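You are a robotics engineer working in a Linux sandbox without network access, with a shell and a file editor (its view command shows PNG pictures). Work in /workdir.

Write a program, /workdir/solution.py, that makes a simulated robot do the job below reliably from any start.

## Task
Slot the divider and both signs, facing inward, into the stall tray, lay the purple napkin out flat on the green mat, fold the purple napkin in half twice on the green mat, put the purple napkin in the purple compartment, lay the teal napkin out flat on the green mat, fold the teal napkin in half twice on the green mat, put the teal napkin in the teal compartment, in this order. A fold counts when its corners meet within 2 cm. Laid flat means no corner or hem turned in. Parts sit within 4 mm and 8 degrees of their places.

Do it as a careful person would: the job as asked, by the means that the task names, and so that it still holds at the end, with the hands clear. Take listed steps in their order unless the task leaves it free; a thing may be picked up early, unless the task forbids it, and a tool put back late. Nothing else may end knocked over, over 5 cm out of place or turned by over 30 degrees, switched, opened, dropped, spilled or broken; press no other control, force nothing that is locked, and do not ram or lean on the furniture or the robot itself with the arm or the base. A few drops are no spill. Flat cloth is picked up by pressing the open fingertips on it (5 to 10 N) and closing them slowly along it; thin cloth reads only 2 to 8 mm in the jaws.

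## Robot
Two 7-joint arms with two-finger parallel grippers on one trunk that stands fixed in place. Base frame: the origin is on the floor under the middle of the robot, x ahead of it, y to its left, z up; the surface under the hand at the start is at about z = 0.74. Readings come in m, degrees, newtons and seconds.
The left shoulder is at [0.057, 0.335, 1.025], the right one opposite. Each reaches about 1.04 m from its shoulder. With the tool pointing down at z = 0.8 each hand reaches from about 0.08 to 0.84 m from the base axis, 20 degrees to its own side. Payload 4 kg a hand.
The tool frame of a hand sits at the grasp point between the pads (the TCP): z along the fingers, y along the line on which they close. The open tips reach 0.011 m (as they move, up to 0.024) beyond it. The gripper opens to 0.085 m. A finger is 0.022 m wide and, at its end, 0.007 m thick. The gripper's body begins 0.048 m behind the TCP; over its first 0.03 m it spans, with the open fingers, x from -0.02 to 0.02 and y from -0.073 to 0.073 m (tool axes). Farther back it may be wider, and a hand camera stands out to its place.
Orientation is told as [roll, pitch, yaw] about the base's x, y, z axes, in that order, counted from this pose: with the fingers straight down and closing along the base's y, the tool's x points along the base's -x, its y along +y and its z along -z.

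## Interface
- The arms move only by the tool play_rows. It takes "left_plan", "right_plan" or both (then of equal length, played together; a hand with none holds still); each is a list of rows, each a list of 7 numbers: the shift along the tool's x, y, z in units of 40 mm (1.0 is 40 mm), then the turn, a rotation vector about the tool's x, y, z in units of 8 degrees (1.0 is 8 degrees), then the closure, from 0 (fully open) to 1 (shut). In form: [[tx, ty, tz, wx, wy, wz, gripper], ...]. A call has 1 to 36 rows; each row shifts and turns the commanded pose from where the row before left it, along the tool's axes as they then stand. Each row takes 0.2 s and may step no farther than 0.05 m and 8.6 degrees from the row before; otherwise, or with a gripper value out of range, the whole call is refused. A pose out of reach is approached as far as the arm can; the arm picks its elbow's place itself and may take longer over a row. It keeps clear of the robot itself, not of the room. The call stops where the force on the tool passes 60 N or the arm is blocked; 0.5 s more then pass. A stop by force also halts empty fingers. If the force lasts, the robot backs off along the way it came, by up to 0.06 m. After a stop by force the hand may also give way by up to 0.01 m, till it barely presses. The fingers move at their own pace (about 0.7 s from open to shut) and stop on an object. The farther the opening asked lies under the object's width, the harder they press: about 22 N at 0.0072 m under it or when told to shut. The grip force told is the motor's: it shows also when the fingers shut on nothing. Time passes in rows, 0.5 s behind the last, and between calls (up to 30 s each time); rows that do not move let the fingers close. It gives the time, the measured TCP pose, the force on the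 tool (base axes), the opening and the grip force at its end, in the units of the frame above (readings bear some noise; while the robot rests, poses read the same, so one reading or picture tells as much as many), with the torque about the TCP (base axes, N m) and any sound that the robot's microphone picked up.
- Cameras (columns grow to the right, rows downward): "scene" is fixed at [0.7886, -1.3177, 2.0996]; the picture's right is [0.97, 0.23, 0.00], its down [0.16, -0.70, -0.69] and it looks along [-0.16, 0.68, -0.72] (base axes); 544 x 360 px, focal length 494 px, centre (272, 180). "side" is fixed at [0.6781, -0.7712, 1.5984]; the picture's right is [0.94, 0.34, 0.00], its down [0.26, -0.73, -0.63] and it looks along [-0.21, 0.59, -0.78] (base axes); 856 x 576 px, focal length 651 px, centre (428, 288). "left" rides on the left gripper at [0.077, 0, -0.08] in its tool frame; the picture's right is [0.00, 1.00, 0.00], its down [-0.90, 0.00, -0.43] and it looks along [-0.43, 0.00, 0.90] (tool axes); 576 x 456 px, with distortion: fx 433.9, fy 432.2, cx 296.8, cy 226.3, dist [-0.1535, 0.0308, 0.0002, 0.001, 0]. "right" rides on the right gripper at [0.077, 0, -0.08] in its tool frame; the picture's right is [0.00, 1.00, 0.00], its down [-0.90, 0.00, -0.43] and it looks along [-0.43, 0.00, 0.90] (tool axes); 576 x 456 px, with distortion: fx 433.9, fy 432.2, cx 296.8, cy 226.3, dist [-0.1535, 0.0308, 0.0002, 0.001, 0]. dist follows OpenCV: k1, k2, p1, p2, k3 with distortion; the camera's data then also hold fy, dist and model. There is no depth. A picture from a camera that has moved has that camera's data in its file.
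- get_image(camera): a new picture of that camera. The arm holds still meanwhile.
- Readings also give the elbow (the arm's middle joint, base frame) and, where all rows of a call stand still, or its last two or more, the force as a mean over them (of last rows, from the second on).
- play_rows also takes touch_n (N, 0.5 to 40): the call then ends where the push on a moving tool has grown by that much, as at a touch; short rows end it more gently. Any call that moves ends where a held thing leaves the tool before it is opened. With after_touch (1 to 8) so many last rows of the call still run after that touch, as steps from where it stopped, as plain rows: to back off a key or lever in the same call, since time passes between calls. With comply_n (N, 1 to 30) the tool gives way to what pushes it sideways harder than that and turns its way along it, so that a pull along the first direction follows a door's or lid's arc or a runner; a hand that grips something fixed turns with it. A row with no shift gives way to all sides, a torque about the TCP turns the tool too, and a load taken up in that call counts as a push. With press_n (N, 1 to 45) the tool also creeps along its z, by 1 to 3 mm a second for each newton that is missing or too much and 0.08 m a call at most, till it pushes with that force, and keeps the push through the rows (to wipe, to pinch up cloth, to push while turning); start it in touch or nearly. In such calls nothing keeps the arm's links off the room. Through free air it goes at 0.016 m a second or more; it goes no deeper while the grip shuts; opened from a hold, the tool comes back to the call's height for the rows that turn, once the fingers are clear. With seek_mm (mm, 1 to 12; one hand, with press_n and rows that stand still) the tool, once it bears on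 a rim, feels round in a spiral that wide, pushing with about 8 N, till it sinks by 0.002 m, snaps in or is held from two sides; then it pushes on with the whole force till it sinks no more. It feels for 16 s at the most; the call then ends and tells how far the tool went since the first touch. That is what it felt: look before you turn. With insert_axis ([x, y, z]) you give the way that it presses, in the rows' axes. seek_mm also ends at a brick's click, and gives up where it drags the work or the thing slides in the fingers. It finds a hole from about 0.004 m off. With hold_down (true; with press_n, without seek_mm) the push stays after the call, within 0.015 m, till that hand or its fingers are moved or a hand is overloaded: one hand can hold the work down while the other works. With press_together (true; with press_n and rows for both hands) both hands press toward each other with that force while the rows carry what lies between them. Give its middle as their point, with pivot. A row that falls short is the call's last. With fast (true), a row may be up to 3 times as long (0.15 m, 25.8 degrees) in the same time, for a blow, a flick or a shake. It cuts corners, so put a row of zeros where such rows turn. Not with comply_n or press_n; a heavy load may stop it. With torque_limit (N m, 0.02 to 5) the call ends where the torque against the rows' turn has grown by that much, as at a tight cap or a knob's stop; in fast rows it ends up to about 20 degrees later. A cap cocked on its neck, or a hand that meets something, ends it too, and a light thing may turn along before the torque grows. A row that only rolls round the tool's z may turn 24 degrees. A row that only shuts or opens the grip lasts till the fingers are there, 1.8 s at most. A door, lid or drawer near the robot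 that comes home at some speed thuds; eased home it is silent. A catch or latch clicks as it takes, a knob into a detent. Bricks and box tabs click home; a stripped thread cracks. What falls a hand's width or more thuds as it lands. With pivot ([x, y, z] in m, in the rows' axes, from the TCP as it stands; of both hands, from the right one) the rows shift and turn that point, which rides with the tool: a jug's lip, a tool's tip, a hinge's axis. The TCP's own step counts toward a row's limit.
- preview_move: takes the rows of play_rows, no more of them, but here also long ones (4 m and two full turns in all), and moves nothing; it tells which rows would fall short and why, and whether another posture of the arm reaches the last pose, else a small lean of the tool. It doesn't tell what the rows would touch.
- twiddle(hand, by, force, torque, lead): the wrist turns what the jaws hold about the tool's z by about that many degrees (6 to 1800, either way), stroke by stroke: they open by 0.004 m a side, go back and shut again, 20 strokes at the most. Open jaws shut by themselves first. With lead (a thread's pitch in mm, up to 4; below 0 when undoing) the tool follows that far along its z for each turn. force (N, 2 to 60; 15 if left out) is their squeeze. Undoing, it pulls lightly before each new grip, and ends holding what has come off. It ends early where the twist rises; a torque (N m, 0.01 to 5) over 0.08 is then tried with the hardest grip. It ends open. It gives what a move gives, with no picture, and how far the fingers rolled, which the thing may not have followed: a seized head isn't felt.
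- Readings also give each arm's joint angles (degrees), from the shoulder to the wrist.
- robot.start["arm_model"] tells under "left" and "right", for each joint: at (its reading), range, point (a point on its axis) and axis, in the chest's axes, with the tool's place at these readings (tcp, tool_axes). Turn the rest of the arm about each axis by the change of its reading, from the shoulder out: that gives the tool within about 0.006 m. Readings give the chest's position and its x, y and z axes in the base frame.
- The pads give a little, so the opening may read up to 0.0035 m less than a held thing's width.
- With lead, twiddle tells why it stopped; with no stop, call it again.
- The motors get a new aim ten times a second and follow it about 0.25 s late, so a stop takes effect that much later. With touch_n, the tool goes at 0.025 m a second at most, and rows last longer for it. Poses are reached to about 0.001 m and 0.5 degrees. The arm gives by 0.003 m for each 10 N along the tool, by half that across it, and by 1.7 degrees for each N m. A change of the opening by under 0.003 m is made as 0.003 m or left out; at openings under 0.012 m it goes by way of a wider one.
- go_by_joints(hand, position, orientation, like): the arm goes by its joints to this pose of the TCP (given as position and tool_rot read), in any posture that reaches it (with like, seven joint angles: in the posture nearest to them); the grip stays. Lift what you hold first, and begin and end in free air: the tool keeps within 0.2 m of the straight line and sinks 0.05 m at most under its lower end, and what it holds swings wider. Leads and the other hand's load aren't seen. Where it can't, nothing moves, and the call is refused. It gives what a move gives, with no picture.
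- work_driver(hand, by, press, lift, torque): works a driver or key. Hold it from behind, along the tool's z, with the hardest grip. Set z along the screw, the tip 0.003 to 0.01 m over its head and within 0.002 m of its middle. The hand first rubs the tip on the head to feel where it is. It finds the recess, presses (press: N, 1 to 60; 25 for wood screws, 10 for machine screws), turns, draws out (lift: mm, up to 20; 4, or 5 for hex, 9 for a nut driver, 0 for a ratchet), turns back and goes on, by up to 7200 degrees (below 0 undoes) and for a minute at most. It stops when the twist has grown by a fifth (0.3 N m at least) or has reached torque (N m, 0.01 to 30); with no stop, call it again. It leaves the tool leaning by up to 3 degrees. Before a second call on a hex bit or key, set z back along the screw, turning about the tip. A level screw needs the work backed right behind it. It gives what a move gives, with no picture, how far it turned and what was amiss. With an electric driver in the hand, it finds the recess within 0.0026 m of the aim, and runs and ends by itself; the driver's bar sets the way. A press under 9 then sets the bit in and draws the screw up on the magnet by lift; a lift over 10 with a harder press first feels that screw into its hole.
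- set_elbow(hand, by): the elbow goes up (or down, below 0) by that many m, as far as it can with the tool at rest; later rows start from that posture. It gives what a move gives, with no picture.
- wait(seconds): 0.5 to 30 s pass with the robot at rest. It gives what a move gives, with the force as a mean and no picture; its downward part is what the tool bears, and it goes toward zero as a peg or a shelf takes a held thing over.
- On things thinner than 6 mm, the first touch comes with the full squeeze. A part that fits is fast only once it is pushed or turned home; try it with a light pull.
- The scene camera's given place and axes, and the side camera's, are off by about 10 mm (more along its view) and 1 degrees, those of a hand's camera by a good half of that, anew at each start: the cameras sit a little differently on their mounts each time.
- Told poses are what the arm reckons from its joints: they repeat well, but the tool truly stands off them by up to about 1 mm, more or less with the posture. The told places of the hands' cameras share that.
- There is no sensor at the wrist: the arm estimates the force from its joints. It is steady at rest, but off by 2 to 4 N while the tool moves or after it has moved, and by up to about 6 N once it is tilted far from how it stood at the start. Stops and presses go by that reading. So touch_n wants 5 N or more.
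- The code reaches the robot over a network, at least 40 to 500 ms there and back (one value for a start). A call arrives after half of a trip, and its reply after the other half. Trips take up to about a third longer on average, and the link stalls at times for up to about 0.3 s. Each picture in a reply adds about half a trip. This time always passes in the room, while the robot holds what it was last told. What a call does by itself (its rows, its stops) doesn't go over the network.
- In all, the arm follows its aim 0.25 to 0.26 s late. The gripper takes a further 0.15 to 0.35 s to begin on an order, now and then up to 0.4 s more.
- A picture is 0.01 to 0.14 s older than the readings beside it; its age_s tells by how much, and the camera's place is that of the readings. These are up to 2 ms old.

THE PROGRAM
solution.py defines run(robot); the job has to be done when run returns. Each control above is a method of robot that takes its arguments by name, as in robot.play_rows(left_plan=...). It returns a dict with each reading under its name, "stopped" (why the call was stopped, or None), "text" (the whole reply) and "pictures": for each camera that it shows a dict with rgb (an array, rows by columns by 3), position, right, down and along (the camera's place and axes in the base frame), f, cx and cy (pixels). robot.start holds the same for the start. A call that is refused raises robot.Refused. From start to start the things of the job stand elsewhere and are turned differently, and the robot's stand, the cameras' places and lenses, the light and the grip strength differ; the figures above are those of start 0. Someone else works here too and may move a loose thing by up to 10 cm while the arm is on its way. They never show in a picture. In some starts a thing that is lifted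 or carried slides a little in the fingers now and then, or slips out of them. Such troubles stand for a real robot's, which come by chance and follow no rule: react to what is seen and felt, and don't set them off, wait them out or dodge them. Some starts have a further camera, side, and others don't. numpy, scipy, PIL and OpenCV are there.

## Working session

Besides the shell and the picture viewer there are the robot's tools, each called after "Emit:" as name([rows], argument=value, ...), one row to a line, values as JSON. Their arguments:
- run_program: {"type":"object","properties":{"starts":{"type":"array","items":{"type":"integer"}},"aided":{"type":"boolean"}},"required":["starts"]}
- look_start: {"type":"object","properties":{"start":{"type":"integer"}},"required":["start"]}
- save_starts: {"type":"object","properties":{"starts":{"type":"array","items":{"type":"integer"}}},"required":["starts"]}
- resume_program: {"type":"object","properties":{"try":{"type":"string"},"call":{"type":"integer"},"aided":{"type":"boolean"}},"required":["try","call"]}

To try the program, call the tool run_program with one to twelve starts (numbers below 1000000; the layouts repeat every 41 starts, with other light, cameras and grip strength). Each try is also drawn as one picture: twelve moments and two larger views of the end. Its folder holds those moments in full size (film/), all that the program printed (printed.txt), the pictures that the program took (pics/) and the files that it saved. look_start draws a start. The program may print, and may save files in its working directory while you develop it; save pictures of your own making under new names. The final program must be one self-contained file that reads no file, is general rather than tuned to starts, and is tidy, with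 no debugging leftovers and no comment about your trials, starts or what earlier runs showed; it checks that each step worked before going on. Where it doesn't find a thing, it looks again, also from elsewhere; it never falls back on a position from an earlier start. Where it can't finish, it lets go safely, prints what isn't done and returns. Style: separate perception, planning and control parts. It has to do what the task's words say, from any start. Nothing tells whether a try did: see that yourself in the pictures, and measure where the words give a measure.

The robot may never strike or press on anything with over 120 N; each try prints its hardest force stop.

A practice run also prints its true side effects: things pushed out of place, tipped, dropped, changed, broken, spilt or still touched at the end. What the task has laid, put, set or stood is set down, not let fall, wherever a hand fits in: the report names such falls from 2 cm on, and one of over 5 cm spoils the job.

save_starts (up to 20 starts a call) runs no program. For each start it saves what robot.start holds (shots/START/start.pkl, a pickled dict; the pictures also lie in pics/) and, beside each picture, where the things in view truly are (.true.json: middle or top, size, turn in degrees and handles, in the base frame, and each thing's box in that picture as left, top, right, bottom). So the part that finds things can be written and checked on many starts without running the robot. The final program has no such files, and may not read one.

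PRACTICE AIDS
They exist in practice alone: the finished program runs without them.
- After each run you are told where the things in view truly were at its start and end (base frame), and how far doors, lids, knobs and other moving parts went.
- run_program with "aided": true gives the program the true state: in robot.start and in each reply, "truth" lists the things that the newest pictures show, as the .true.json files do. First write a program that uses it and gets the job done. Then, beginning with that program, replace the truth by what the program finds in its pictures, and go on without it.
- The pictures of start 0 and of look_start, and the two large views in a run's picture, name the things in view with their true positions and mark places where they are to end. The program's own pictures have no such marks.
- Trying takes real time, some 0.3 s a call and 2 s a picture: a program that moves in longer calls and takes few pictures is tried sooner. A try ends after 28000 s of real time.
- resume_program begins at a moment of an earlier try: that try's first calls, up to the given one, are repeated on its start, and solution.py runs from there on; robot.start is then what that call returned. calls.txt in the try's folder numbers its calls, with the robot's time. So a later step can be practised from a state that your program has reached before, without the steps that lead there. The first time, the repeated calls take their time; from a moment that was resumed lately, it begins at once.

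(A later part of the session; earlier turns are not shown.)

```bash
cd /workdir && wc -l src/*.py && cat build.sh && cat src/a_head.py && cat vc.py v38.py
```

```text
  135 src/a_head.py
  630 src/b_see.py
  373 src/c_plan.py
  173 src/d_control.py
  482 src/e_job.py
  104 src/z_dev.py
 1897 total
cd /workdir; cat src/[a-e]_*.py > solution.py
[ "$1" = dev ] && cat src/z_dev.py ${2:-var.py} >> solution.py
python -m pyflakes solution.py 2>/dev/null; python -c "import solution"
"""Fit out the stall tray, fold both napkins on the mat and put each in its compartment.

The file has four parts: perception (pictures to places), planning (places to tool
paths), control (tool paths to robot calls) and the job, which chains and checks them.
Lengths are in metres and angles in degrees, in the base frame unless said otherwise.
"""
from dataclasses import dataclass, replace
from functools import partial
from itertools import chain, product

import cv2
import numpy as np
from scipy.ndimage import gaussian_filter1d
from scipy.optimize import least_squares
from scipy.spatial.transform import Rotation

# ======================================================================================
# Shapes of the things and of the robot
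# ======================================================================================

TABLE = 0.74
MAT_SIZE = (0.36, 0.44)
MAT_GRID = 0.05
NAPKIN = 0.28

# The tray's own x runs from the purple end to the sign rail.
TRAY_SIZE = (0.406, 0.196)
TRAY_INSIDE = (-0.197, 0.179, 0.092)
TRAY_FLOOR = 0.745
TRAY_RIM = 0.774
FELT_SIZE = (0.1766, 0.168)
FELT_X = {"purple": -0.1062, "teal": 0.0888}
COMPARTMENT_X = {"purple": -0.104, "teal": 0.086}

# The block in which the parts stand at first; its own x runs from the signs to the divider.
BLOCK_SIZE = (0.076, 0.2)
BLOCK_TOP = 0.76


@dataclass(frozen=True)
class Part:
    """An upright board, with its thickness along x, its length along y and its height along z.

    `flank` is half of its outline, as (y, z) from the foot up; places are those of its foot's middle.
    """
    name: str
    size: tuple
    flank: tuple
    stand: tuple
    seat: tuple

    @property
    def corners(self):
        return np.array([[x, y, z] for x in (-0.5, 0.5) for y in (-0.5, 0.5) for z in (0, 1)]) * self.size

    @property
    def middle(self):
        return np.array([0.0, 0.0, self.size[2] / 2])

    @property
    def outline(self):
        """The corners of its face, counted from its middle."""
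        flank = np.array([(0.0, y, z) for y, z in self.flank])
        return np.r_[flank, flank[::-1] * [1, -1, 1]] - self.middle

    def face_points(self, spacing):
        """Points spread evenly over its face, counted from its middle."""
        ys, zs = ((np.arange(count) + 0.5) * side / count - side / 2
                  for side in self.size[1:] for count in [round(side / spacing)])
        outline = self.outline[:, 1:].astype(np.float32)
        return np.array([(0.0, y, z) for y in ys for z in zs if cv2.pointPolygonTest(outline, (y, z), False) > 0])


DIVIDER = Part("divider", (0.004, 0.183, 0.044), ((0.0915, 0.0), (0.0915, 0.044)),
               (0.022, 0.0, 0.745), (-0.009, 0.0, TRAY_FLOOR))
SIGN_FLANK = ((0.015, 0.0), (0.015, 0.014), (0.036, 0.014), (0.036, 0.05), (0.026, 0.06))
SIGNS = tuple(Part(name, (0.002, 0.072, 0.06), SIGN_FLANK, (-0.022, y, 0.746), (0.194, y, 0.76))
              for name, y in (("first sign", -0.048), ("second sign", 0.048)))
PARTS = (DIVIDER, *SIGNS)

HANDS = ("left", "right")
SIDE = {"left": 1, "right": -1}
FINGERS_DOWN = np.diag([-1.0, 1.0, -1.0])
FULL_OPENING = 0.085
FINGER_WIDTH = 0.022
FINGER_THICKNESS = 0.007
CAMERA_PLACE = np.array([0.077, 0.0, -0.08])
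CAMERA_TILT = 25.5

X, Y, Z = np.eye(3)


class Trouble(Exception):
    """A step did not work."""


def unit(vector):
    return vector / np.linalg.norm(vector)


def turn_about_z(degrees):
    return Rotation.from_euler("z", degrees, degrees=True).as_matrix()


def tip_reach(opening):
    """How far the fingertips reach beyond the TCP at this opening."""
    return 0.024 - 0.0125 * (opening / FULL_OPENING) ** 3


@dataclass(frozen=True)
class Place:
    """Where a thing lies on the table and how it is turned."""
    x: float
    y: float
    yaw: float = 0.0

    @property
    def axes(self):
        return turn_about_z(self.yaw)

    def at(self, x=0.0, y=0.0, z=TABLE):
        return self.to_base(np.array([x, y, z]))

    def to_base(self, points):
        return points @ self.axes.T + [self.x, self.y, 0.0]

    def to_own(self, points):
        return (points - np.array([self.x, self.y, 0.0])) @ self.axes

    def shifted(self, x=0.0, y=0.0):
        return Place(*self.at(x, y)[:2], self.yaw)

    def distance(self, other):
        return float(np.hypot(self.x - other.x, self.y - other.y))

HELP=True
STARTS=[1,2,3,4,5,6,7,8,13,15,18,37]
def cloth_only():
    def fit(s,part):
        if s.bench.tray is None: s.bench.locate_tray('right')
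    Fitter.fit=fit
def lenient():
    for fn in('_check_size','_gather_corners'):
        def make(g):
            def w(s,*a,**k):
                try: g(s,*a,**k)
                except Trouble as e: log('  TROUBLE',e)
            return w
        setattr(Folder,fn,make(getattr(Folder,fn)))
def index(s): return STARTS.index(D.start)*2+(s.colour=='teal')
def before(fn,g,cls=Folder):
    o=getattr(cls,fn)
    def w(s,*a,**k): g(s,*a,**k); return o(s,*a,**k)
    setattr(cls,fn,w)
def snap(s,what,cam='right'):
    s.cameras.picture(cam); log('  snap',what,D.pic[:3],corners(s.colour))
def parts_only():
    for fn in('lay_out','fold_once','fold_twice','put_away'): setattr(Folder,fn,lambda s:None)
def drop_on_way(s,grip,share):
    """carry toward the seat, opening the fingers at this share of the way"""
    a=s.arms; h=grip.hand; tray=s.bench.tray; x,y,_=grip.part.seat
    top=grip.pose(tray,(0,0,CARRY_HEIGHT)).point[2]; end=grip.pose(tray,(x,y,TRAY_RIM+0.025))
    st=a._in_steps({h:[a.pose(h).raised_to(top),end.raised_to(top),end]},0.04); ps=[p[0] for p in st]
    k=int(round(share*(len(ps)-1))); ps=[p.opened(0.012 if i>=k-2 else 0.0) for i,p in enumerate(ps)]
    a.go(h,*ps); a.stay([h],2,opening=0.0); log('  DROP',grip.part.name,'%.2f'%share)
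HELP=False
def variant(robot):
    parts_only(); rng=np.random.default_rng(D.start); done=set()
    ins=Fitter._insert
    def insert(s,grip):
        if grip.part.name not in done:
            done.add(grip.part.name); drop_on_way(s,grip,rng.uniform(0.25,1)); raise Dropped('induced')
        return ins(s,grip)
    Fitter._insert=insert
    f=Fitter.fit
    def fit(s,p):
        D.tag=p.name
        try: f(s,p)
        except (Trouble,robot.Refused) as e: log('TROUBLE',e); s.bench.free_hands()
    Fitter.fit=fit
```

```bash
cd /workdir && cat src/c_plan.py
```

```text
# ======================================================================================
# Planning
# ======================================================================================

UPRIGHT = np.zeros(3)
SHOULDERS = {hand: np.array([0.06, 0.335 * SIDE[hand], 1.025]) for hand in HANDS}
WRIST_BEHIND_TCP = 0.31
WRIST_RANGE = (0.25, 0.72)
TRAVEL_HEIGHT = 0.87


def tool_axes(yaw, lean):
    return Rotation.from_rotvec(np.cross(Z, lean), degrees=True).as_matrix() @ turn_about_z(yaw) @ FINGERS_DOWN


@dataclass(frozen=True)
class Pose:
    """A hand's state. The wrist leans toward `lean`, by as many degrees as that vector is long."""
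    point: np.ndarray
    yaw: float
    lean: np.ndarray
    opening: float

    @staticmethod
    def placing(in_tool, at, yaw, lean=UPRIGHT, opening=FULL_OPENING):
        """The pose that brings a point of the tool frame to a place."""
        return Pose(at - tool_axes(yaw, lean) @ in_tool, yaw, lean, opening)

    @staticmethod
    def tips_at(at, yaw, lean=UPRIGHT, opening=FULL_OPENING):
        return Pose.placing(tip_reach(opening) * Z, at, yaw, lean, opening)

    @staticmethod
    def from_axes(point, axes, opening):
        up = -axes[:, 2]
        lean = up * [1, 1, 0] / max(np.hypot(*up[:2]), 1e-9) * np.degrees(np.arccos(min(up[2], 1.0)))
        turn = axes.T @ tool_axes(0.0, lean)
        return Pose(point, float(np.degrees(np.arctan2(turn[1, 0], turn[0, 0])) % 360), lean, opening)

    @property
    def axes(self):
        return tool_axes(self.yaw, self.lean)

    @property
    def tips(self):
        return self.point + self.axes[:, 2] * tip_reach(self.opening)

    def moved(self, shift):
        return replace(self, point=self.point + shift)

    def backed(self, distance):
        return self.moved(-distance * self.axes[:, 2])

    def raised_to(self, z):
        return self.moved(Z * max(0.0, z - self.point[2]))

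    def opened(self, opening):
        return replace(self, opening=opening)

    def toward(self, other, share):
        return Pose(*(a + (b - a) * share for a, b in
                      ((self.point, other.point), (self.yaw, other.yaw), (self.lean, other.lean))), other.opening)


def in_reach(hand, pose):
    stretch = np.linalg.norm(pose.point - WRIST_BEHIND_TCP * pose.axes[:, 2] - SHOULDERS[hand])
    return WRIST_RANGE[0] <= stretch <= WRIST_RANGE[1]


def rest_pose(hand, mat):
    """Out of the other hand's way and of the scene camera's view."""
    y = max(mat.y, 0.05) + 0.41 if hand == "left" else min(mat.y, 0.0) - 0.5
    return Pose(np.array([0.36, y, 1.05]), 270.0 if hand == "left" else 180.0, UPRIGHT, FULL_OPENING)


def elbow_up_posture(hand, pose, outward=0.0):
    """Rough joint angles that leave the wrist free to turn either way, with the elbow swung outward by that angle."""
    offset = pose.point - SHOULDERS[hand]
    bearing = np.degrees(np.arctan2(offset[1], offset[0]))
    return [-SIDE[hand] * bearing - 0.6 * outward, 15.0 + outward, -outward, 92.0, 0.6 * outward, 73.0,
            -SIDE[hand] * (pose.yaw - 180 - bearing) - 0.5 * outward]


def view_pose(hand, target, distance, yaw, opening=FULL_OPENING):
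    """Puts the target in the middle of what the fingers leave free of the picture; None if out of reach."""
    spot = CAMERA_PLACE + distance * np.array([-0.31, 0.0, 0.95])
    homeward = (SHOULDERS[hand] - target) * [1, 1, 0]
    for angle in sorted(range(-16, 33, 4), key=abs):
        pose = Pose.placing(spot, target, yaw, angle * unit(homeward), opening)
        if in_reach(hand, pose):
            return pose
    return None


def search_spots(near):
    """Places to look down on, which together cover the table's working area; the nearest first."""
    spots = [Place(x, y) for x in (0.42, 0.68) for y in np.arange(-0.5, 0.6, 0.25)]
    return sorted(spots, key=near.distance)


# ---- The divider and the signs -------------------------------------------------------

PART_YAW = {"left": 90.0, "right": 270.0}
PART_OPENING = 0.024
GRIP_DEPTH = 0.02


@dataclass(frozen=True)
class Grip:
    """A hold on an upright part's upper edge. The wrist leans in the part's plane, toward its own y."""
    part: Part
    hand: str
    lean: float
    slid: float = 0.0

    def in_tool(self, points):
        """Where points of the part, counted from its foot, lie in the tool frame."""
        tips = (self.part.size[2] - GRIP_DEPTH + self.slid) * Z
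        return tip_reach(0.0) * Z + (points - tips) @ tool_axes(PART_YAW[self.hand], self.lean * Y)

    def pose(self, place, foot, tilt=0.0, opening=0.0):
        """The pose for the part's foot at this point of the place's frame, its +y end lowered by `tilt`."""
        return Pose.placing(self.in_tool(np.zeros(3)), place.at(*foot), place.yaw + PART_YAW[self.hand],
                            (self.lean + tilt) * place.axes[:, 1], opening)


def choose_grip(part, block, tray):
    """The most upright grip with which one hand reaches both the part's stand and its seat."""
    for angle in range(0, 45, 4):
        for hand in ("right", "left"):
            grip = Grip(part, hand, angle * SIDE[hand])
            ends = (grip.pose(block, part.stand), grip.pose(tray, part.seat))
            if all(in_reach(hand, pose.moved(0.06 * Z)) for pose in ends):
                return grip
    raise Trouble(f"no hand reaches both the {part.name} and its seat")


# ---- A part that has fallen ----------------------------------------------------------

HAND_OVER_HEIGHT = 0.92
HAND_OVER_LEAN = 45.0


@dataclass(frozen=True)
class Catch:
    """A hold on a fallen part: the open hand as deep as it is to go, and the width that it is to close on."""
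    hand: str
    pose: Pose
    width: float


def known_bodies(tray, block, seated, standing):
    """What stands on the table, each as a place, the least and the greatest (x, y) in its frame, and a height."""
    (near, far, side), outer = TRAY_INSIDE, np.array(TRAY_SIZE) / 2
    bodies = [(tray, -outer, outer, TRAY_FLOOR), (block, -np.array(BLOCK_SIZE) / 2, np.array(BLOCK_SIZE) / 2, BLOCK_TOP),
              (tray, -outer, (near, outer[1]), TRAY_RIM), (tray, (far, -outer[1]), outer, TRAY_RIM),
              (tray, -outer, (outer[0], -side), TRAY_RIM), (tray, (-outer[0], side), outer, TRAY_RIM)]
    for place, part, foot in [(tray, p, p.seat) for p in seated] + [(block, p, p.stand) for p in standing]:
        low, high = part.corners[[0, -1]] + foot
        bodies.append((place, low[:2], high[:2], high[2]))
    return bodies


def free_depth(pose, width, bodies, margin):
    """How far beyond this pose the hand can go along its fingers and still close to that width."""
    tip, half = tip_reach(pose.opening), pose.opening / 2
    rims = [(0.011, y, tip) for y in np.linspace(width / 2 + margin + 0.001, half + FINGER_THICKNESS, 4)]
    rims += [(0.011, half + 0.012, tip - 0.02), (0.018, half + 0.028, tip - 0.04), (0.02, half + 0.032, -0.048), (0.02, 0.0, -0.048)]
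    points = np.array([(x * i, y * j, z) for x, y, z in rims for i in (-1, -0.5, 0, 0.5, 1) for j in (-1, 1)])
    depths = np.arange(-0.04, 0.0125, 0.001)
    points = (points + depths[:, None, None] * Z) @ pose.axes.T + pose.point
    blocked = points[..., 2] < TABLE
    for place, low, high, top in bodies:
        own = place.to_own(points)
        blocked |= np.all((own[..., :2] > np.array(low) - margin) & (own[..., :2] < np.array(high) + margin), axis=-1) & (own[..., 2] < top)
    return depths[np.argmax(np.r_[blocked.any(axis=1)[1:], True])]


def holds_by_edges(part, board):
    """Ways to take a part between two edges: (spot, across, way in, span, drawback counted as depth lost)."""
    normal, along, up = board.axes.T
    normal, reach = normal * np.sign(normal[2]), part.flank[0][0] - FINGER_WIDTH / 2
    pairs = [(board.middle + y * along, up, part.size[2], 0.03 * abs(y))
             for y in np.linspace(-reach, reach, 2 * int(reach / 0.016) + 1)]
    if part.size[1] < FULL_OPENING:
        pairs.append((board.middle + 0.002 * up, along, part.size[1], 0.001))
    for (spot, across, span, drawback), share in product(pairs, (0.0, 0.5, 1.0)):
        way = -unit(Z + share * (normal - Z))
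        askew = abs(across @ way)
        if askew < 0.5 and way @ normal < -0.6 and way[2] < -0.75:
            yield (spot + way * askew * span / 2, across, way, span * np.sqrt(1 - askew ** 2),
                   drawback + 0.006 * askew + 0.002 * np.hypot(*way[:2]))


def holds_by_faces(part, board):
    """Ways to take a part that stands or leans by its upper edge, in the same form."""
    normal = board.axes[:, 0] * np.sign(board.axes[2, 0])
    if normal[2] > 0.72:
        return
    down = -unit(Z - normal[2] * normal)
    outline, level = part.outline @ board.axes.T, np.cross(normal, down)
    rim = np.linspace(outline, np.roll(outline, 1, axis=0), 40).reshape(-1, 3)
    for aside, share in product(np.linspace((rim @ level).min() + 0.005, (rim @ level).max() - 0.005, 11), (0.0, 0.5, 1.0)):
        way, top = unit(down - share * (Z + down)), (rim @ down)[np.abs(rim @ level - aside) < 0.005].min()
        if abs(way @ normal) < 0.5:
            yield (board.middle + aside * level + (top + 0.008) * down, normal, way, part.size[0],
                   0.003 * normal[2] + 0.004 * abs(way @ normal) + 0.03 * abs(aside))


def plan_catches(part, board, bodies):
    """The holds on a fallen part that leave the fingers room, the best first."""
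    rated = []
    for spot, across, way, span, drawback in chain(holds_by_edges(part, board), holds_by_faces(part, board)):
        closing = unit(across - (across @ way) * way)
        for room in (0.012, 0.007):
            opening = min(span + 2 * room, FULL_OPENING)
            pose = Pose.from_axes(spot - tip_reach(opening) * way, np.c_[np.cross(closing, way), closing, way], opening)
            pose = replace(pose, yaw=(pose.yaw - 100) % 180 + 100)
            hand = next((hand for hand in ("right", "left") if in_reach(hand, pose.backed(0.06))), None)
            depths = np.array([free_depth(pose, span, bodies, margin) for margin in (0.001, 0.004)])
            if hand and depths[0] > -0.008:
                rated.append((np.minimum(depths, 0.005).mean() - drawback + 0.15 * room,
                              Catch(hand, pose.moved(min(depths[0] + 0.003, 0.01) * way), span)))
    return [catch for _, catch in sorted(rated, key=lambda pair: -pair[0])]


def sorting_place(mat):
    """Where a fallen part is laid to be looked at, within reach of both hands."""
    return mat.shifted(0.0, -0.08)


def edge_hold(part, place):
    """The left hand's hold on a flat part, which leaves the middle of its upper edge free.

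    Gives the pose, the width between the fingers, and the hand's yaw when that edge points to the right.
    """
    if part is DIVIDER:
        place = replace(place, yaw=(place.yaw - 150) % 180 + 150)
        spot, turn, width = place.at(0.0, -0.05), -90.0, part.size[2]
    else:
        spot, turn, width = place.at(0.002), 0.0, part.size[1]
    yaw = (place.yaw + turn + 30) % 360 - 30
    return Pose.tips_at(spot - 0.004 * Z, yaw, opening=min(width + 0.014, FULL_OPENING)), width, 270.0 + turn


def hand_over(grip, in_left, left_yaw, face_up, place):
    """The poses of both hands at which the right one has this grip on a part whose middle the left holds `in_left`."""
    middle = place.at(z=HAND_OVER_HEIGHT)
    right_yaw = 180.0 if face_up or grip.part is DIVIDER else 360.0
    return (Pose.placing(in_left, middle, left_yaw, HAND_OVER_LEAN * Y, 0.0),
            Pose.placing(grip.in_tool(grip.part.middle), middle, right_yaw, (HAND_OVER_LEAN - 90) * Y, PART_OPENING))


# ---- The napkins ---------------------------------------------------------------------

DRAG_INSET = 0.01
DRAG_LEAN = 4.0
PINCH_SPREAD = 0.118
FIRST_PINCHES = (0.03, 0.056, 0.085)
CLOTH_RELEASE = 0.014
STOW_X, STOW_DEPTH, STOW_LEAN, JOG_DEPTH, JOG_GAP, F2 = 0.058, 0.04, 25, 0.004, 0.009, 15


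@dataclass(frozen=True)
class Drag:
    """Open fingertips pressed on a napkin just inside its leading hem, and where they take it."""
    start: Pose
    end: Pose


@dataclass(frozen=True)
class Pinch:
    """Open fingertips pressed on cloth, which close along it by `pace` in each row until `gap` is left.

    With `pin`, the hand follows so that the finger on that side stays where it is.
    """
    start: Pose
    force: float
    pace: float = FULL_OPENING
    gap: float = 0.0
    pin: tuple = (0.0, 0.0, 0.0)

    def closing(self, pressed):
        wide = self.start.opening
        openings = [wide] * 3 + list(np.arange(wide - self.pace, self.gap + 0.003, -self.pace)) + [self.gap] * 5
        return [pressed.opened(now).moved(np.array(self.pin) * (wide - before) / 2)
                for before, now in zip(openings, openings[1:])]

    @property
    def end(self):
        return self.closing(self.start)[-1]


def fold_place(mat):
    """Where a napkin is laid out: on the mat, as near as may be to the middle between the shoulders."""
    return mat.shifted(-0.01, -np.clip(mat.y, -0.05, 0.06))


def next_drag(napkin, goal):
    """The next straight pull toward the goal, first into its lane and then along it; None once there."""
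    x, y, _ = goal.to_own(napkin.at())
    if abs(x) < 0.014 and abs(y) < 0.02 and abs(napkin.yaw - goal.yaw) < 4:
        return None
    if abs(x) > max(0.014, min(0.045, 0.3 * abs(y))):
        lead, yaw = -np.sign(x) * X, 180.0
        end = goal.shifted(np.sign(x) * min(0.022, 0.1 * abs(y)), y)
    else:
        lead, yaw, end = (-Y if y > 0 else Y), 270.0, goal
    poses = (Pose.tips_at(place.at(*lead[:2] * (NAPKIN / 2 - DRAG_INSET)), place.yaw + yaw, -DRAG_LEAN * place.axes @ lead)
             for place in (napkin, end))
    return Drag(*poses)


def middle_pinches(packet):
    """Across a napkin folded once: a light tuck at its crease, which starts a ridge in both layers, and the hold."""
    near, far = packet.span_x(0.0)
    tuck = packet.place.at(far - 0.018, np.mean(packet.span_y(far - 0.03, 0.008)) + 0.001)
    hold = packet.place.at(near + 0.063, np.mean(packet.span_y(near + 0.038)) + 0.001)
    yaw = packet.place.yaw + 180
    return (Pinch(Pose.tips_at(tuck, yaw, opening=0.03), 12, gap=0.016),
            Pinch(Pose.tips_at(hold, yaw, opening=0.057), F2, pace=0.012))


def crease_pinch(packet):
    """One finger pins a napkin folded twice; the other pushes the second crease up against it."""
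    x = packet.span_x(0.03)[0] + STOW_X
    opening = STOW_DEPTH + 0.008
    spot = packet.place.at(x, packet.span_y(x)[0] - 0.008 + opening / 2)
    return Pinch(Pose.tips_at(spot, packet.place.yaw + 180, opening=opening), 10, 0.006, pin=packet.place.axes[:, 1])


def corner_pinch(packet, floor, room=np.inf):
    """Nudges the loose corners together from both sides, within walls that far from the packet's frame."""
    corners = packet.corners() @ turn_about_z(45)
    middle = turn_about_z(45) @ (corners.min(axis=0) + corners.max(axis=0)) / 2 - JOG_DEPTH * OPEN_CORNER
    free = np.sqrt(2) * (room - max(-middle[0], middle[1])) - FINGER_WIDTH / 2 - FINGER_THICKNESS
    for angle in range(0, 25, 2):
        spot = packet.place.at(*middle[:2], floor + FINGER_WIDTH / 2 * np.sin(np.radians(angle)))
        start = Pose.tips_at(spot, packet.place.yaw + 135, -angle * packet.place.axes @ OPEN_CORNER, min(0.06, 2 * free))
        if free > 0.012 and in_reach("right", start):
            return Pinch(start, 5, 0.008, JOG_GAP)
    return None


def fold_path(pinch, over, way, yaw, lean):
    """From a pinch on the middle line: lift till both halves hang, then lay them down by trailing their hems.

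    Gives stages, each as poses and a step; the ramp begins above `over` and runs along `way`.
    """
    hanging = NAPKIN / 2 - pinch.start.opening / 2 + 0.006

    def pose(along, height, angle=lean, opening=0.0):
        return Pose.tips_at(over + along * way + height * Z, yaw, angle * way, opening)

    return [([pinch.end.raised_to(TABLE + hanging + 0.046)], 0.015),
            ([pose(0.0, hanging + 0.022)] * 3, 0.02),
            ([pose(0.0, hanging + 0.008), pose(0.13, hanging - 0.04), pose(0.24, 0.008)], 0.012),
            ([pose(0.24, 0.008, opening=CLOTH_RELEASE), pose(0.265, 0.012, opening=CLOTH_RELEASE)], 0.007),
            ([pose(0.27, 0.04, lean / 2, CLOTH_RELEASE), pose(0.265, 0.13, 0.0, CLOTH_RELEASE)], 0.03)]


def stow_path(pinch, tray, colour):
    """From a pinch by the second crease: lift, come in over the compartment's near wall and lay the packet down."""
    def pose(y, height, opening=0.0):
        spot = tray.at(COMPARTMENT_X[colour] + STOW_X - 0.055, y + STOW_DEPTH - 0.04, TABLE + height)
        return Pose.tips_at(spot, tray.yaw + 180, -STOW_LEAN * tray.axes[:, 1], opening)

    down = pose(-0.046, 0.014, CLOTH_RELEASE)
    return [([pinch.end.raised_to(TABLE + 0.174)], 0.015),
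            ([pose(0.14, 0.13)], 0.02),
            ([pose(0.07, 0.115), pose(0.02, 0.06), pose(-0.031, 0.04), pose(-0.046, 0.014)], 0.012),
            ([down, down.backed(0.045)], 0.007)]
```

```bash
cd /workdir && cat src/d_control.py src/z_dev.py
```

```text
# ======================================================================================
# Control
# ======================================================================================

ROWS_PER_CALL = 36
SHIFT_UNIT = 0.04
TURN_UNIT = 8.0
BUMP_FORCE = 25.0
EMPTY_WIDTH = 0.0008
LEAST_YAW = {"left": -30.0, "right": 30.0}


class Dropped(Trouble):
    """What a hand carried is no longer between its fingers."""


class FellShort(Trouble):
    """A hand has stopped short of its aim without running into anything."""


class Arms:
    """Moves the hands through poses and keeps the latest readings."""

    def __init__(self, robot):
        self.robot, self.readings = robot, robot.start
        self.openings = {hand: min(self.width(hand), FULL_OPENING) for hand in HANDS}

    def pose(self, hand):
        axes = Rotation.from_euler("xyz", self.readings[f"{hand}_tool_rot"], degrees=True).as_matrix() @ FINGERS_DOWN
        pose = Pose.from_axes(np.array(self.readings[f"{hand}_position"]), axes, self.openings[hand])
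        return replace(pose, yaw=(pose.yaw - LEAST_YAW[hand]) % 360 + LEAST_YAW[hand])

    def width(self, hand):
        return self.readings[f"{hand}_grip_width"]

    def force(self, hand):
        return float(np.linalg.norm(self.readings[f"{hand}_wrist_force"]))

    def holds(self, hand):
        return self.openings[hand] == 0.0 and self.width(hand) > EMPTY_WIDTH

    def reset_posture(self, hand, pose, outward=0.0):
        like = elbow_up_posture(hand, pose, outward)
        for _ in range(2):
            self.readings = self.robot.go_by_joints(
                hand=hand, position=pose.point.tolist(), orientation=[0.0, 0.0, (pose.yaw + 180) % 360 - 180],
                like=[float(angle) for angle in like])
            if np.abs(np.array(self.readings[f"{hand}_joint angles"]) - like).max() < 45:
                return

    def move(self, paths, step=0.04, **options):
        """Take hands through their lists of poses, in step with each other. Tells whether a touch ended it."""
        hands = list(paths)
        steps = self._in_steps(paths, step)
        for _ in range(len(steps) // ROWS_PER_CALL + 4):
            self._play(hands, steps[:ROWS_PER_CALL], options)
            played = min(len(steps), ROWS_PER_CALL)
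            if self.readings["stopped"]:
                if "touch_n" in options or "seek_mm" in options:
                    return True
                if max(map(self.force, hands)) > BUMP_FORCE + options.get("press_n", 0):
                    raise Trouble("a hand has run into something")
                played = self._nearest_step(hands, steps[:played]) + 1
            if played == len(steps):
                break
            steps = self._in_steps(dict(zip(hands, zip(*steps[played:]))), step)
        for hand in hands:
            miss = self.pose(hand).point - paths[hand][-1].point
            if np.linalg.norm(miss[:2] if "press_n" in options else miss) > 0.015:
                raise FellShort(f"the {hand} hand does not get to where it is sent")
        return False

    def go(self, hand, *poses, **options):
        return self.move({hand: list(poses)}, **options)

    def travel(self, targets, height=TRAVEL_HEIGHT):
        """Go to poses by way of a height at which the fingers clear all that stands on the table."""
        paths = {}
        for hand, pose in targets.items():
            paths[hand] = [self.pose(hand).raised_to(height), pose.raised_to(height), pose]
        self.move(paths)

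    def stay(self, hands, rows=1, opening=None, **options):
        paths = {hand: [self.pose(hand).opened(self.openings[hand] if opening is None else opening)] * rows
                 for hand in hands}
        return self.move(paths, **options)

    def shift(self, hands, shift, **options):
        return self.move({hand: [self.pose(hand).moved(shift)] for hand in hands}, **options)

    def press_on_table(self, poses, force):
        """From a little above, set the fingertips down at these poses and press."""
        self.move({hand: [pose.moved(height * Z) for height in (0.03, 0.018, 0.008, 0.004)] for hand, pose in poses.items()})
        self.stay(poses, 5, press_n=force)

    def pinch(self, pinches):
        """Press the fingertips on cloth and close them along it; tells whether all hands then hold something."""
        force = max(pinch.force for pinch in pinches.values())
        self.press_on_table({hand: pinch.start for hand, pinch in pinches.items()}, force)
        self.move({hand: pinch.closing(self.pose(hand)) for hand, pinch in pinches.items()}, press_n=force)
        return all(map(self.holds, pinches))

    def set_down(self, hand):
        """Lower what the hand holds until it touches, let go of it and back away."""
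        self.shift([hand], (TABLE - self.pose(hand).tips[2]) * Z, step=0.005, touch_n=6)
        self.let_go(hand, 0.04)

    def let_go(self, hand, room):
        """Open the fingers by this much and draw them back."""
        self.stay([hand], 1, opening=min(self.width(hand) + room, FULL_OPENING))
        self.stay([hand], 1)
        self.go(hand, self.pose(hand).backed(0.06), step=0.02)

    def leave_cloth(self, hands):
        """Take the fingertips off the cloth before they open, so that they do not draw it apart."""
        self.shift(hands, 0.003 * Z)
        self.move({hand: [self.pose(hand).opened(0.016).moved(height * Z) for height in (0, 0.04)] for hand in hands},
                  step=0.012)

    def drag(self, hand, end, force):
        """Slide the pressed fingertips over the table to this pose."""
        here = self.pose(hand)
        self.go(hand, *[here] * 3, end.moved(Z * (here.point[2] - end.point[2])), step=0.012, press_n=force)

    def _in_steps(self, paths, step):
        steps, before = [], [self.pose(hand) for hand in paths]
        for poses in zip(*paths.values()):
            count = max(max(np.linalg.norm(b.point - a.point) / step,
                            (abs(b.yaw - a.yaw) + np.linalg.norm(b.lean - a.lean)) / TURN_UNIT)
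                        for a, b in zip(before, poses))
            count = max(1, int(np.ceil(count - 0.01)))
            steps += [[a.toward(b, (i + 1) / count) for a, b in zip(before, poses)] for i in range(count)]
            before = poses
        return steps

    def _play(self, hands, steps, options):
        plans = {}
        for hand, poses in zip(hands, zip(*steps)):
            before, rows = self.pose(hand), []
            for pose in poses:
                shift = before.axes.T @ (pose.point - before.point) / SHIFT_UNIT
                turn = Rotation.from_matrix(before.axes.T @ pose.axes).as_rotvec(degrees=True) / TURN_UNIT
                rows.append([float(v) for v in (*shift, *turn, 1 - pose.opening / FULL_OPENING)])
                before = pose
            plans[f"{hand}_plan"] = rows
        self.readings = self.robot.play_rows(**plans, **options)
        self.openings.update((hand, pose.opening) for hand, pose in zip(hands, steps[-1]))

    def _nearest_step(self, hands, steps):
        """Where in its steps a call was cut short."""
        gaps = [sum(np.linalg.norm(pose.point - self.pose(hand).point) + abs(pose.opening - self.width(hand))
                    + np.linalg.norm(pose.axes - self.pose(hand).axes) * 0.1
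                    for hand, pose in zip(hands, poses)) for poses in steps]
        return int(np.argmin(gaps))


class Cameras:
    """Takes pictures and applies what has been learnt about each camera."""

    def __init__(self, robot):
        self.robot = robot
        self.fixed = [name for name in ("scene", "side") if name in robot.start["pictures"]]
        self.mounts, self.casts, self.loads = {}, {}, {}

    def picture(self, name):
        data = self.robot.get_image(camera=name)["pictures"][name]
        picture = Picture(data, self.mounts.get(name, np.zeros(6)), self.casts.get(name, np.zeros(3)))
        if name in HANDS:
            picture.hide_fingers()
        if name in self.loads:
            picture.hide(picture.from_tool(self.loads[name]))
        return picture

# ---------------- development hook ----------------
import os, pickle, traceback, inspect, time
np.set_printoptions(suppress=True, precision=1, linewidth=200)
print=lambda *a:log('PRINT',*[str(x)[:110] for x in a])
class D: r=None; last={}; truth=[]; n=0; start=0; pic=None; tag=''; seen={}
def log(*a):
    with open('log.txt','a') as f: f.write('[%3.0f] '%D.last.get('clock',0)+' '.join(str(x) for x in a)+'\n')
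class Proxy:
    def __init__(s,r): s.r=r; s.start=r.start; s.Refused=r.Refused; D.last=r.start; s.note(r.start)
    def note(s,o):
        if 'clock' in o: D.last=o
        if o.get('truth'):
            for t in o['truth']: D.seen[t['name']]=[]
            for t in o['truth']: D.seen[t['name']].append(t)
    def __getattr__(s,k):
        def f(**kw):
            o=getattr(s.r,k)(**kw); s.note(o); D.n+=1
            if k=='get_image':
                c=kw['camera']; who=[fr.function for fr in inspect.stack(0)[2:7]]; who=[w for w in who if w not in('w','f','g','locate','look','<genexpr>','<listcomp>')][0].strip('_')
                D.pic='%03d_%s_%s'%(D.n,c[0:2],who); d=dict(o['pictures'][c])
                pickle.dump((d,o.get('truth'),{x:D.last[x] for x in D.last if x not in('pictures','truth','text','arm_model')},D.bench.cameras.mounts.get(c),D.bench.cameras.casts.get(c),D.tag),open(D.pic+'.pkl','wb')); cv2.imwrite(D.pic+'.png',d['rgb'][...,::-1])
            elif o['stopped'] and 'changed by' not in o['stopped']: log('   stop',D.n,o['stopped'][:70])
            if 'out of reach' in o['text']: log('   REACH',D.n,[fr.function for fr in inspect.stack(0)[3:5]],o['text'][max(0,o['text'].find('out of reach')-60):][:200].replace('\n',' '))
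            return o
        return f
def true(name,near=None):
    t=D.seen.get(name)
    if t: return t[0] if near is None else min(t,key=lambda t:np.linalg.norm(np.array(t['centre'][:2])-near[:2]))
def true_place(name):
    if name=='block':
        sg=[t for t in D.seen.get('stall sign',[]) if abs(t['foot_top_z'][0]-0.746)<0.002 and t['tilt']<5]
        if not sg: return None
        t=max(sg,key=lambda t:t['centre'][1]); return Place(*t['centre'][:2],t['yaw']+90).shifted(0.022,-0.048)
    t=true(name)
    if not t: return None
    if 'napkin' in name:
        k=np.array(t['own_corners'])[:,:2]; d=k[3]-k[0]+k[2]-k[1]; return Place(*k.mean(0),np.degrees(np.arctan2(d[1],d[0])))
    return Place(*t.get('centre',t.get('top'))[:2],(t['yaw']+180)%180-90)
def perr(p,t): return None if p is None else 'n/a' if t is None else np.array([(p.x-t.x)*1000,(p.y-t.y)*1000,p.yaw-t.yaw])
def wrap(name,after,cls=None):
    g=getattr(cls,name) if cls else globals()[name]
    def w(*a,**k):
        r=g(*a,**k); o=after(r,*a,**k); return r if o is None else o[0]
    setattr(cls,name,w) if cls else globals().__setitem__(name,w)
def watch(fn,name,tol,quiet):
    def after(r,*a,**k):
        n=name or (k.get('colour') or [x for x in a if isinstance(x,str)][0])+' napkin'; t=true_place(n); e=perr(r,t)
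        bad=r is None or (t is not None and np.hypot(*e[:2])>tol)
        if bad or not quiet: log('  ',fn,D.pic[:6],e,'BAD' if bad else '')
        if bad and HELP and t is not None and not quiet: return (t,)
    wrap(fn,after)
def corners(c):
    t=true(c+' napkin')
    if not t: return ''
    k=np.array(t['own_corners']); Dm=np.linalg.norm(k[:,None]-k[None],axis=2)*1000; d=np.sort(Dm[np.triu_indices(4,1)])
    return ' '.join('(%d,%d,%d)'%(*((p[:2]-k[:,:2].mean(0))*1000),p[2]*1000-740) for p in k)+' top %d open %.2f'%(t['top_z']*1000-740,t['lies_open'])+' GAP %d'%(d[-1] if d[-1]<200 else d[1])
def hooks():
    watch('find_mat','green mat',60,1); watch('find_tray','stall tray',50,1); watch('find_block','block',50,1); watch('find_napkin',None,50,1)
    watch('fit_tray','stall tray',3,0); watch('fit_block','block',3,0); watch('fit_napkin',None,6,0)
    wrap('calibrate',lambda r,*a:log('cal',r and (r[0][:3]*1000,np.degrees(r[0][3:]),perr(r[1],true_place('green mat')))))
    for fn in('sign_offset','divider_rise',):
        wrap(fn,lambda r,*a,fn=fn:(log('  ',fn,D.pic[:6],None if r is None else np.round(r*1000,1)),None)[1])
    for fn in('still_there','packet_unmoved','lies_flat'):
        wrap(fn,lambda r,*a,fn=fn:None if r else log('  ',fn,D.pic[:6],'NO'))
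    wrap('midline_point',lambda r,p,c,n,y:log('   mid',true_place(c+' napkin') and np.round(true_place(c+' napkin').to_own(r)[0]*1000,1)))
    wrap('_lower',lambda r,s,g,foot,*a,**k:log('   lower to %.0f short %.1f'%(foot[2]*1000,r*1000),D.last[g.hand+'_wrist_force']),Fitter)
    def held(r,s,g,foot,*a):
        t=true('plywood divider' if g.part is DIVIDER else 'stall sign',s.arms.pose(g.hand).point); T=true_place('stall tray')
        if t and T: log('   over',g.hand,g.lean,(T.to_own(np.array(t['centre']))-foot-Z*g.part.size[2]/2)*1000,'tilt',t['tilt'])
    wrap('_hover',held,Fitter)
    def seat(r,s,part):
        T=true_place('stall tray'); t=true('plywood divider' if part is DIVIDER else 'stall sign',s.bench.tray.at(*part.seat))
        if t and T: log('SEAT',part.name,(T.to_own(np.array(t['centre']))-part.seat-Z*part.size[2]/2)*1000,t['yaw'],t['tilt'])
    wrap('fit',seat,Fitter)
    def tp(part,near):
        return true('plywood divider' if part is DIVIDER else 'stall sign',near)
    def brief(t): return t and (np.array(t['centre'])*1000,'yaw',t['yaw'],'tilt',t['tilt'],t['foot_top_z'])
    wrap('part_on_mat',lambda r,p,part,a:log('   on mat',D.pic[:3],r and (np.array([r[0].x*1000,r[0].y*1000,r[0].yaw]),r[1]),brief(tp(part,(r[0] if r else a).at()))))
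    wrap('_close_on',lambda r,s,h,pose,w:log('   close',h,r,'w %.1f of %.1f'%(s.arms.width(h)*1000,w*1000),'lean',pose.lean,'tips z %.1f'%(s.arms.pose(h).tips[2]*1000-740)),Salvage)
    def found(r,s):
        ts=[t for t in D.seen.get('plywood divider' if s.part is DIVIDER else 'stall sign',[])]
        log('  FOUND',D.pic[:3],'%.2f'%Change.score,r and (r.middle*1000,'n',r.axes[:,0].round(2).tolist()),[brief(t) for t in ts if t['tilt']>3])
    wrap('find',found,Salvage)
    wrap('plan_catches',lambda r,*a:log('   catches',len(r),[(c.hand[0],round(c.width*1000),round(c.pose.opening*1000),round(c.pose.yaw),round(c.pose.tips[2]*1000-740)) for c in r[:1]]))
    wrap('pinch',lambda r,s,h:log('   pinch',[s.width(x) for x in h]) if list(h.values())[0].gap==0 else log('   nudge %.0f z%.1f'%(list(h.values())[0].start.opening*1000,s.pose('right').tips[2]*1000-740)),Arms)
    for fn in('_look_on_mat','_look_in_tray'):
        wrap(fn,lambda r,s,*a,fn=fn:log('  LOOK',fn[9:],D.pic[:3],corners(s.colour),'seen %.0f'%(s.packet.corner_spread()*1000)),Folder)
    for fn in('lay_out','fold_once','fold_twice','put_away'):
        def make(fn):
            g=getattr(Folder,fn)
            def w(s):
                D.tag=s.colour+' '+fn
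                try: g(s)
                finally: log(fn.upper(),s.colour,getattr(s,'v',''))
            setattr(Folder,fn,w)
        make(fn)
    wrap('__init__',lambda r,s,robot:setattr(D,'bench',s),Bench)
_run=run
def run(robot):
    hooks(); t=time.time(); D.start=int(os.getcwd().split('start')[-1].split('_')[0])
    try: variant(robot); _run(Proxy(robot))
    except Exception: log(traceback.format_exc()[-900:])
    log('END real %.0f'%(time.time()-t))
```

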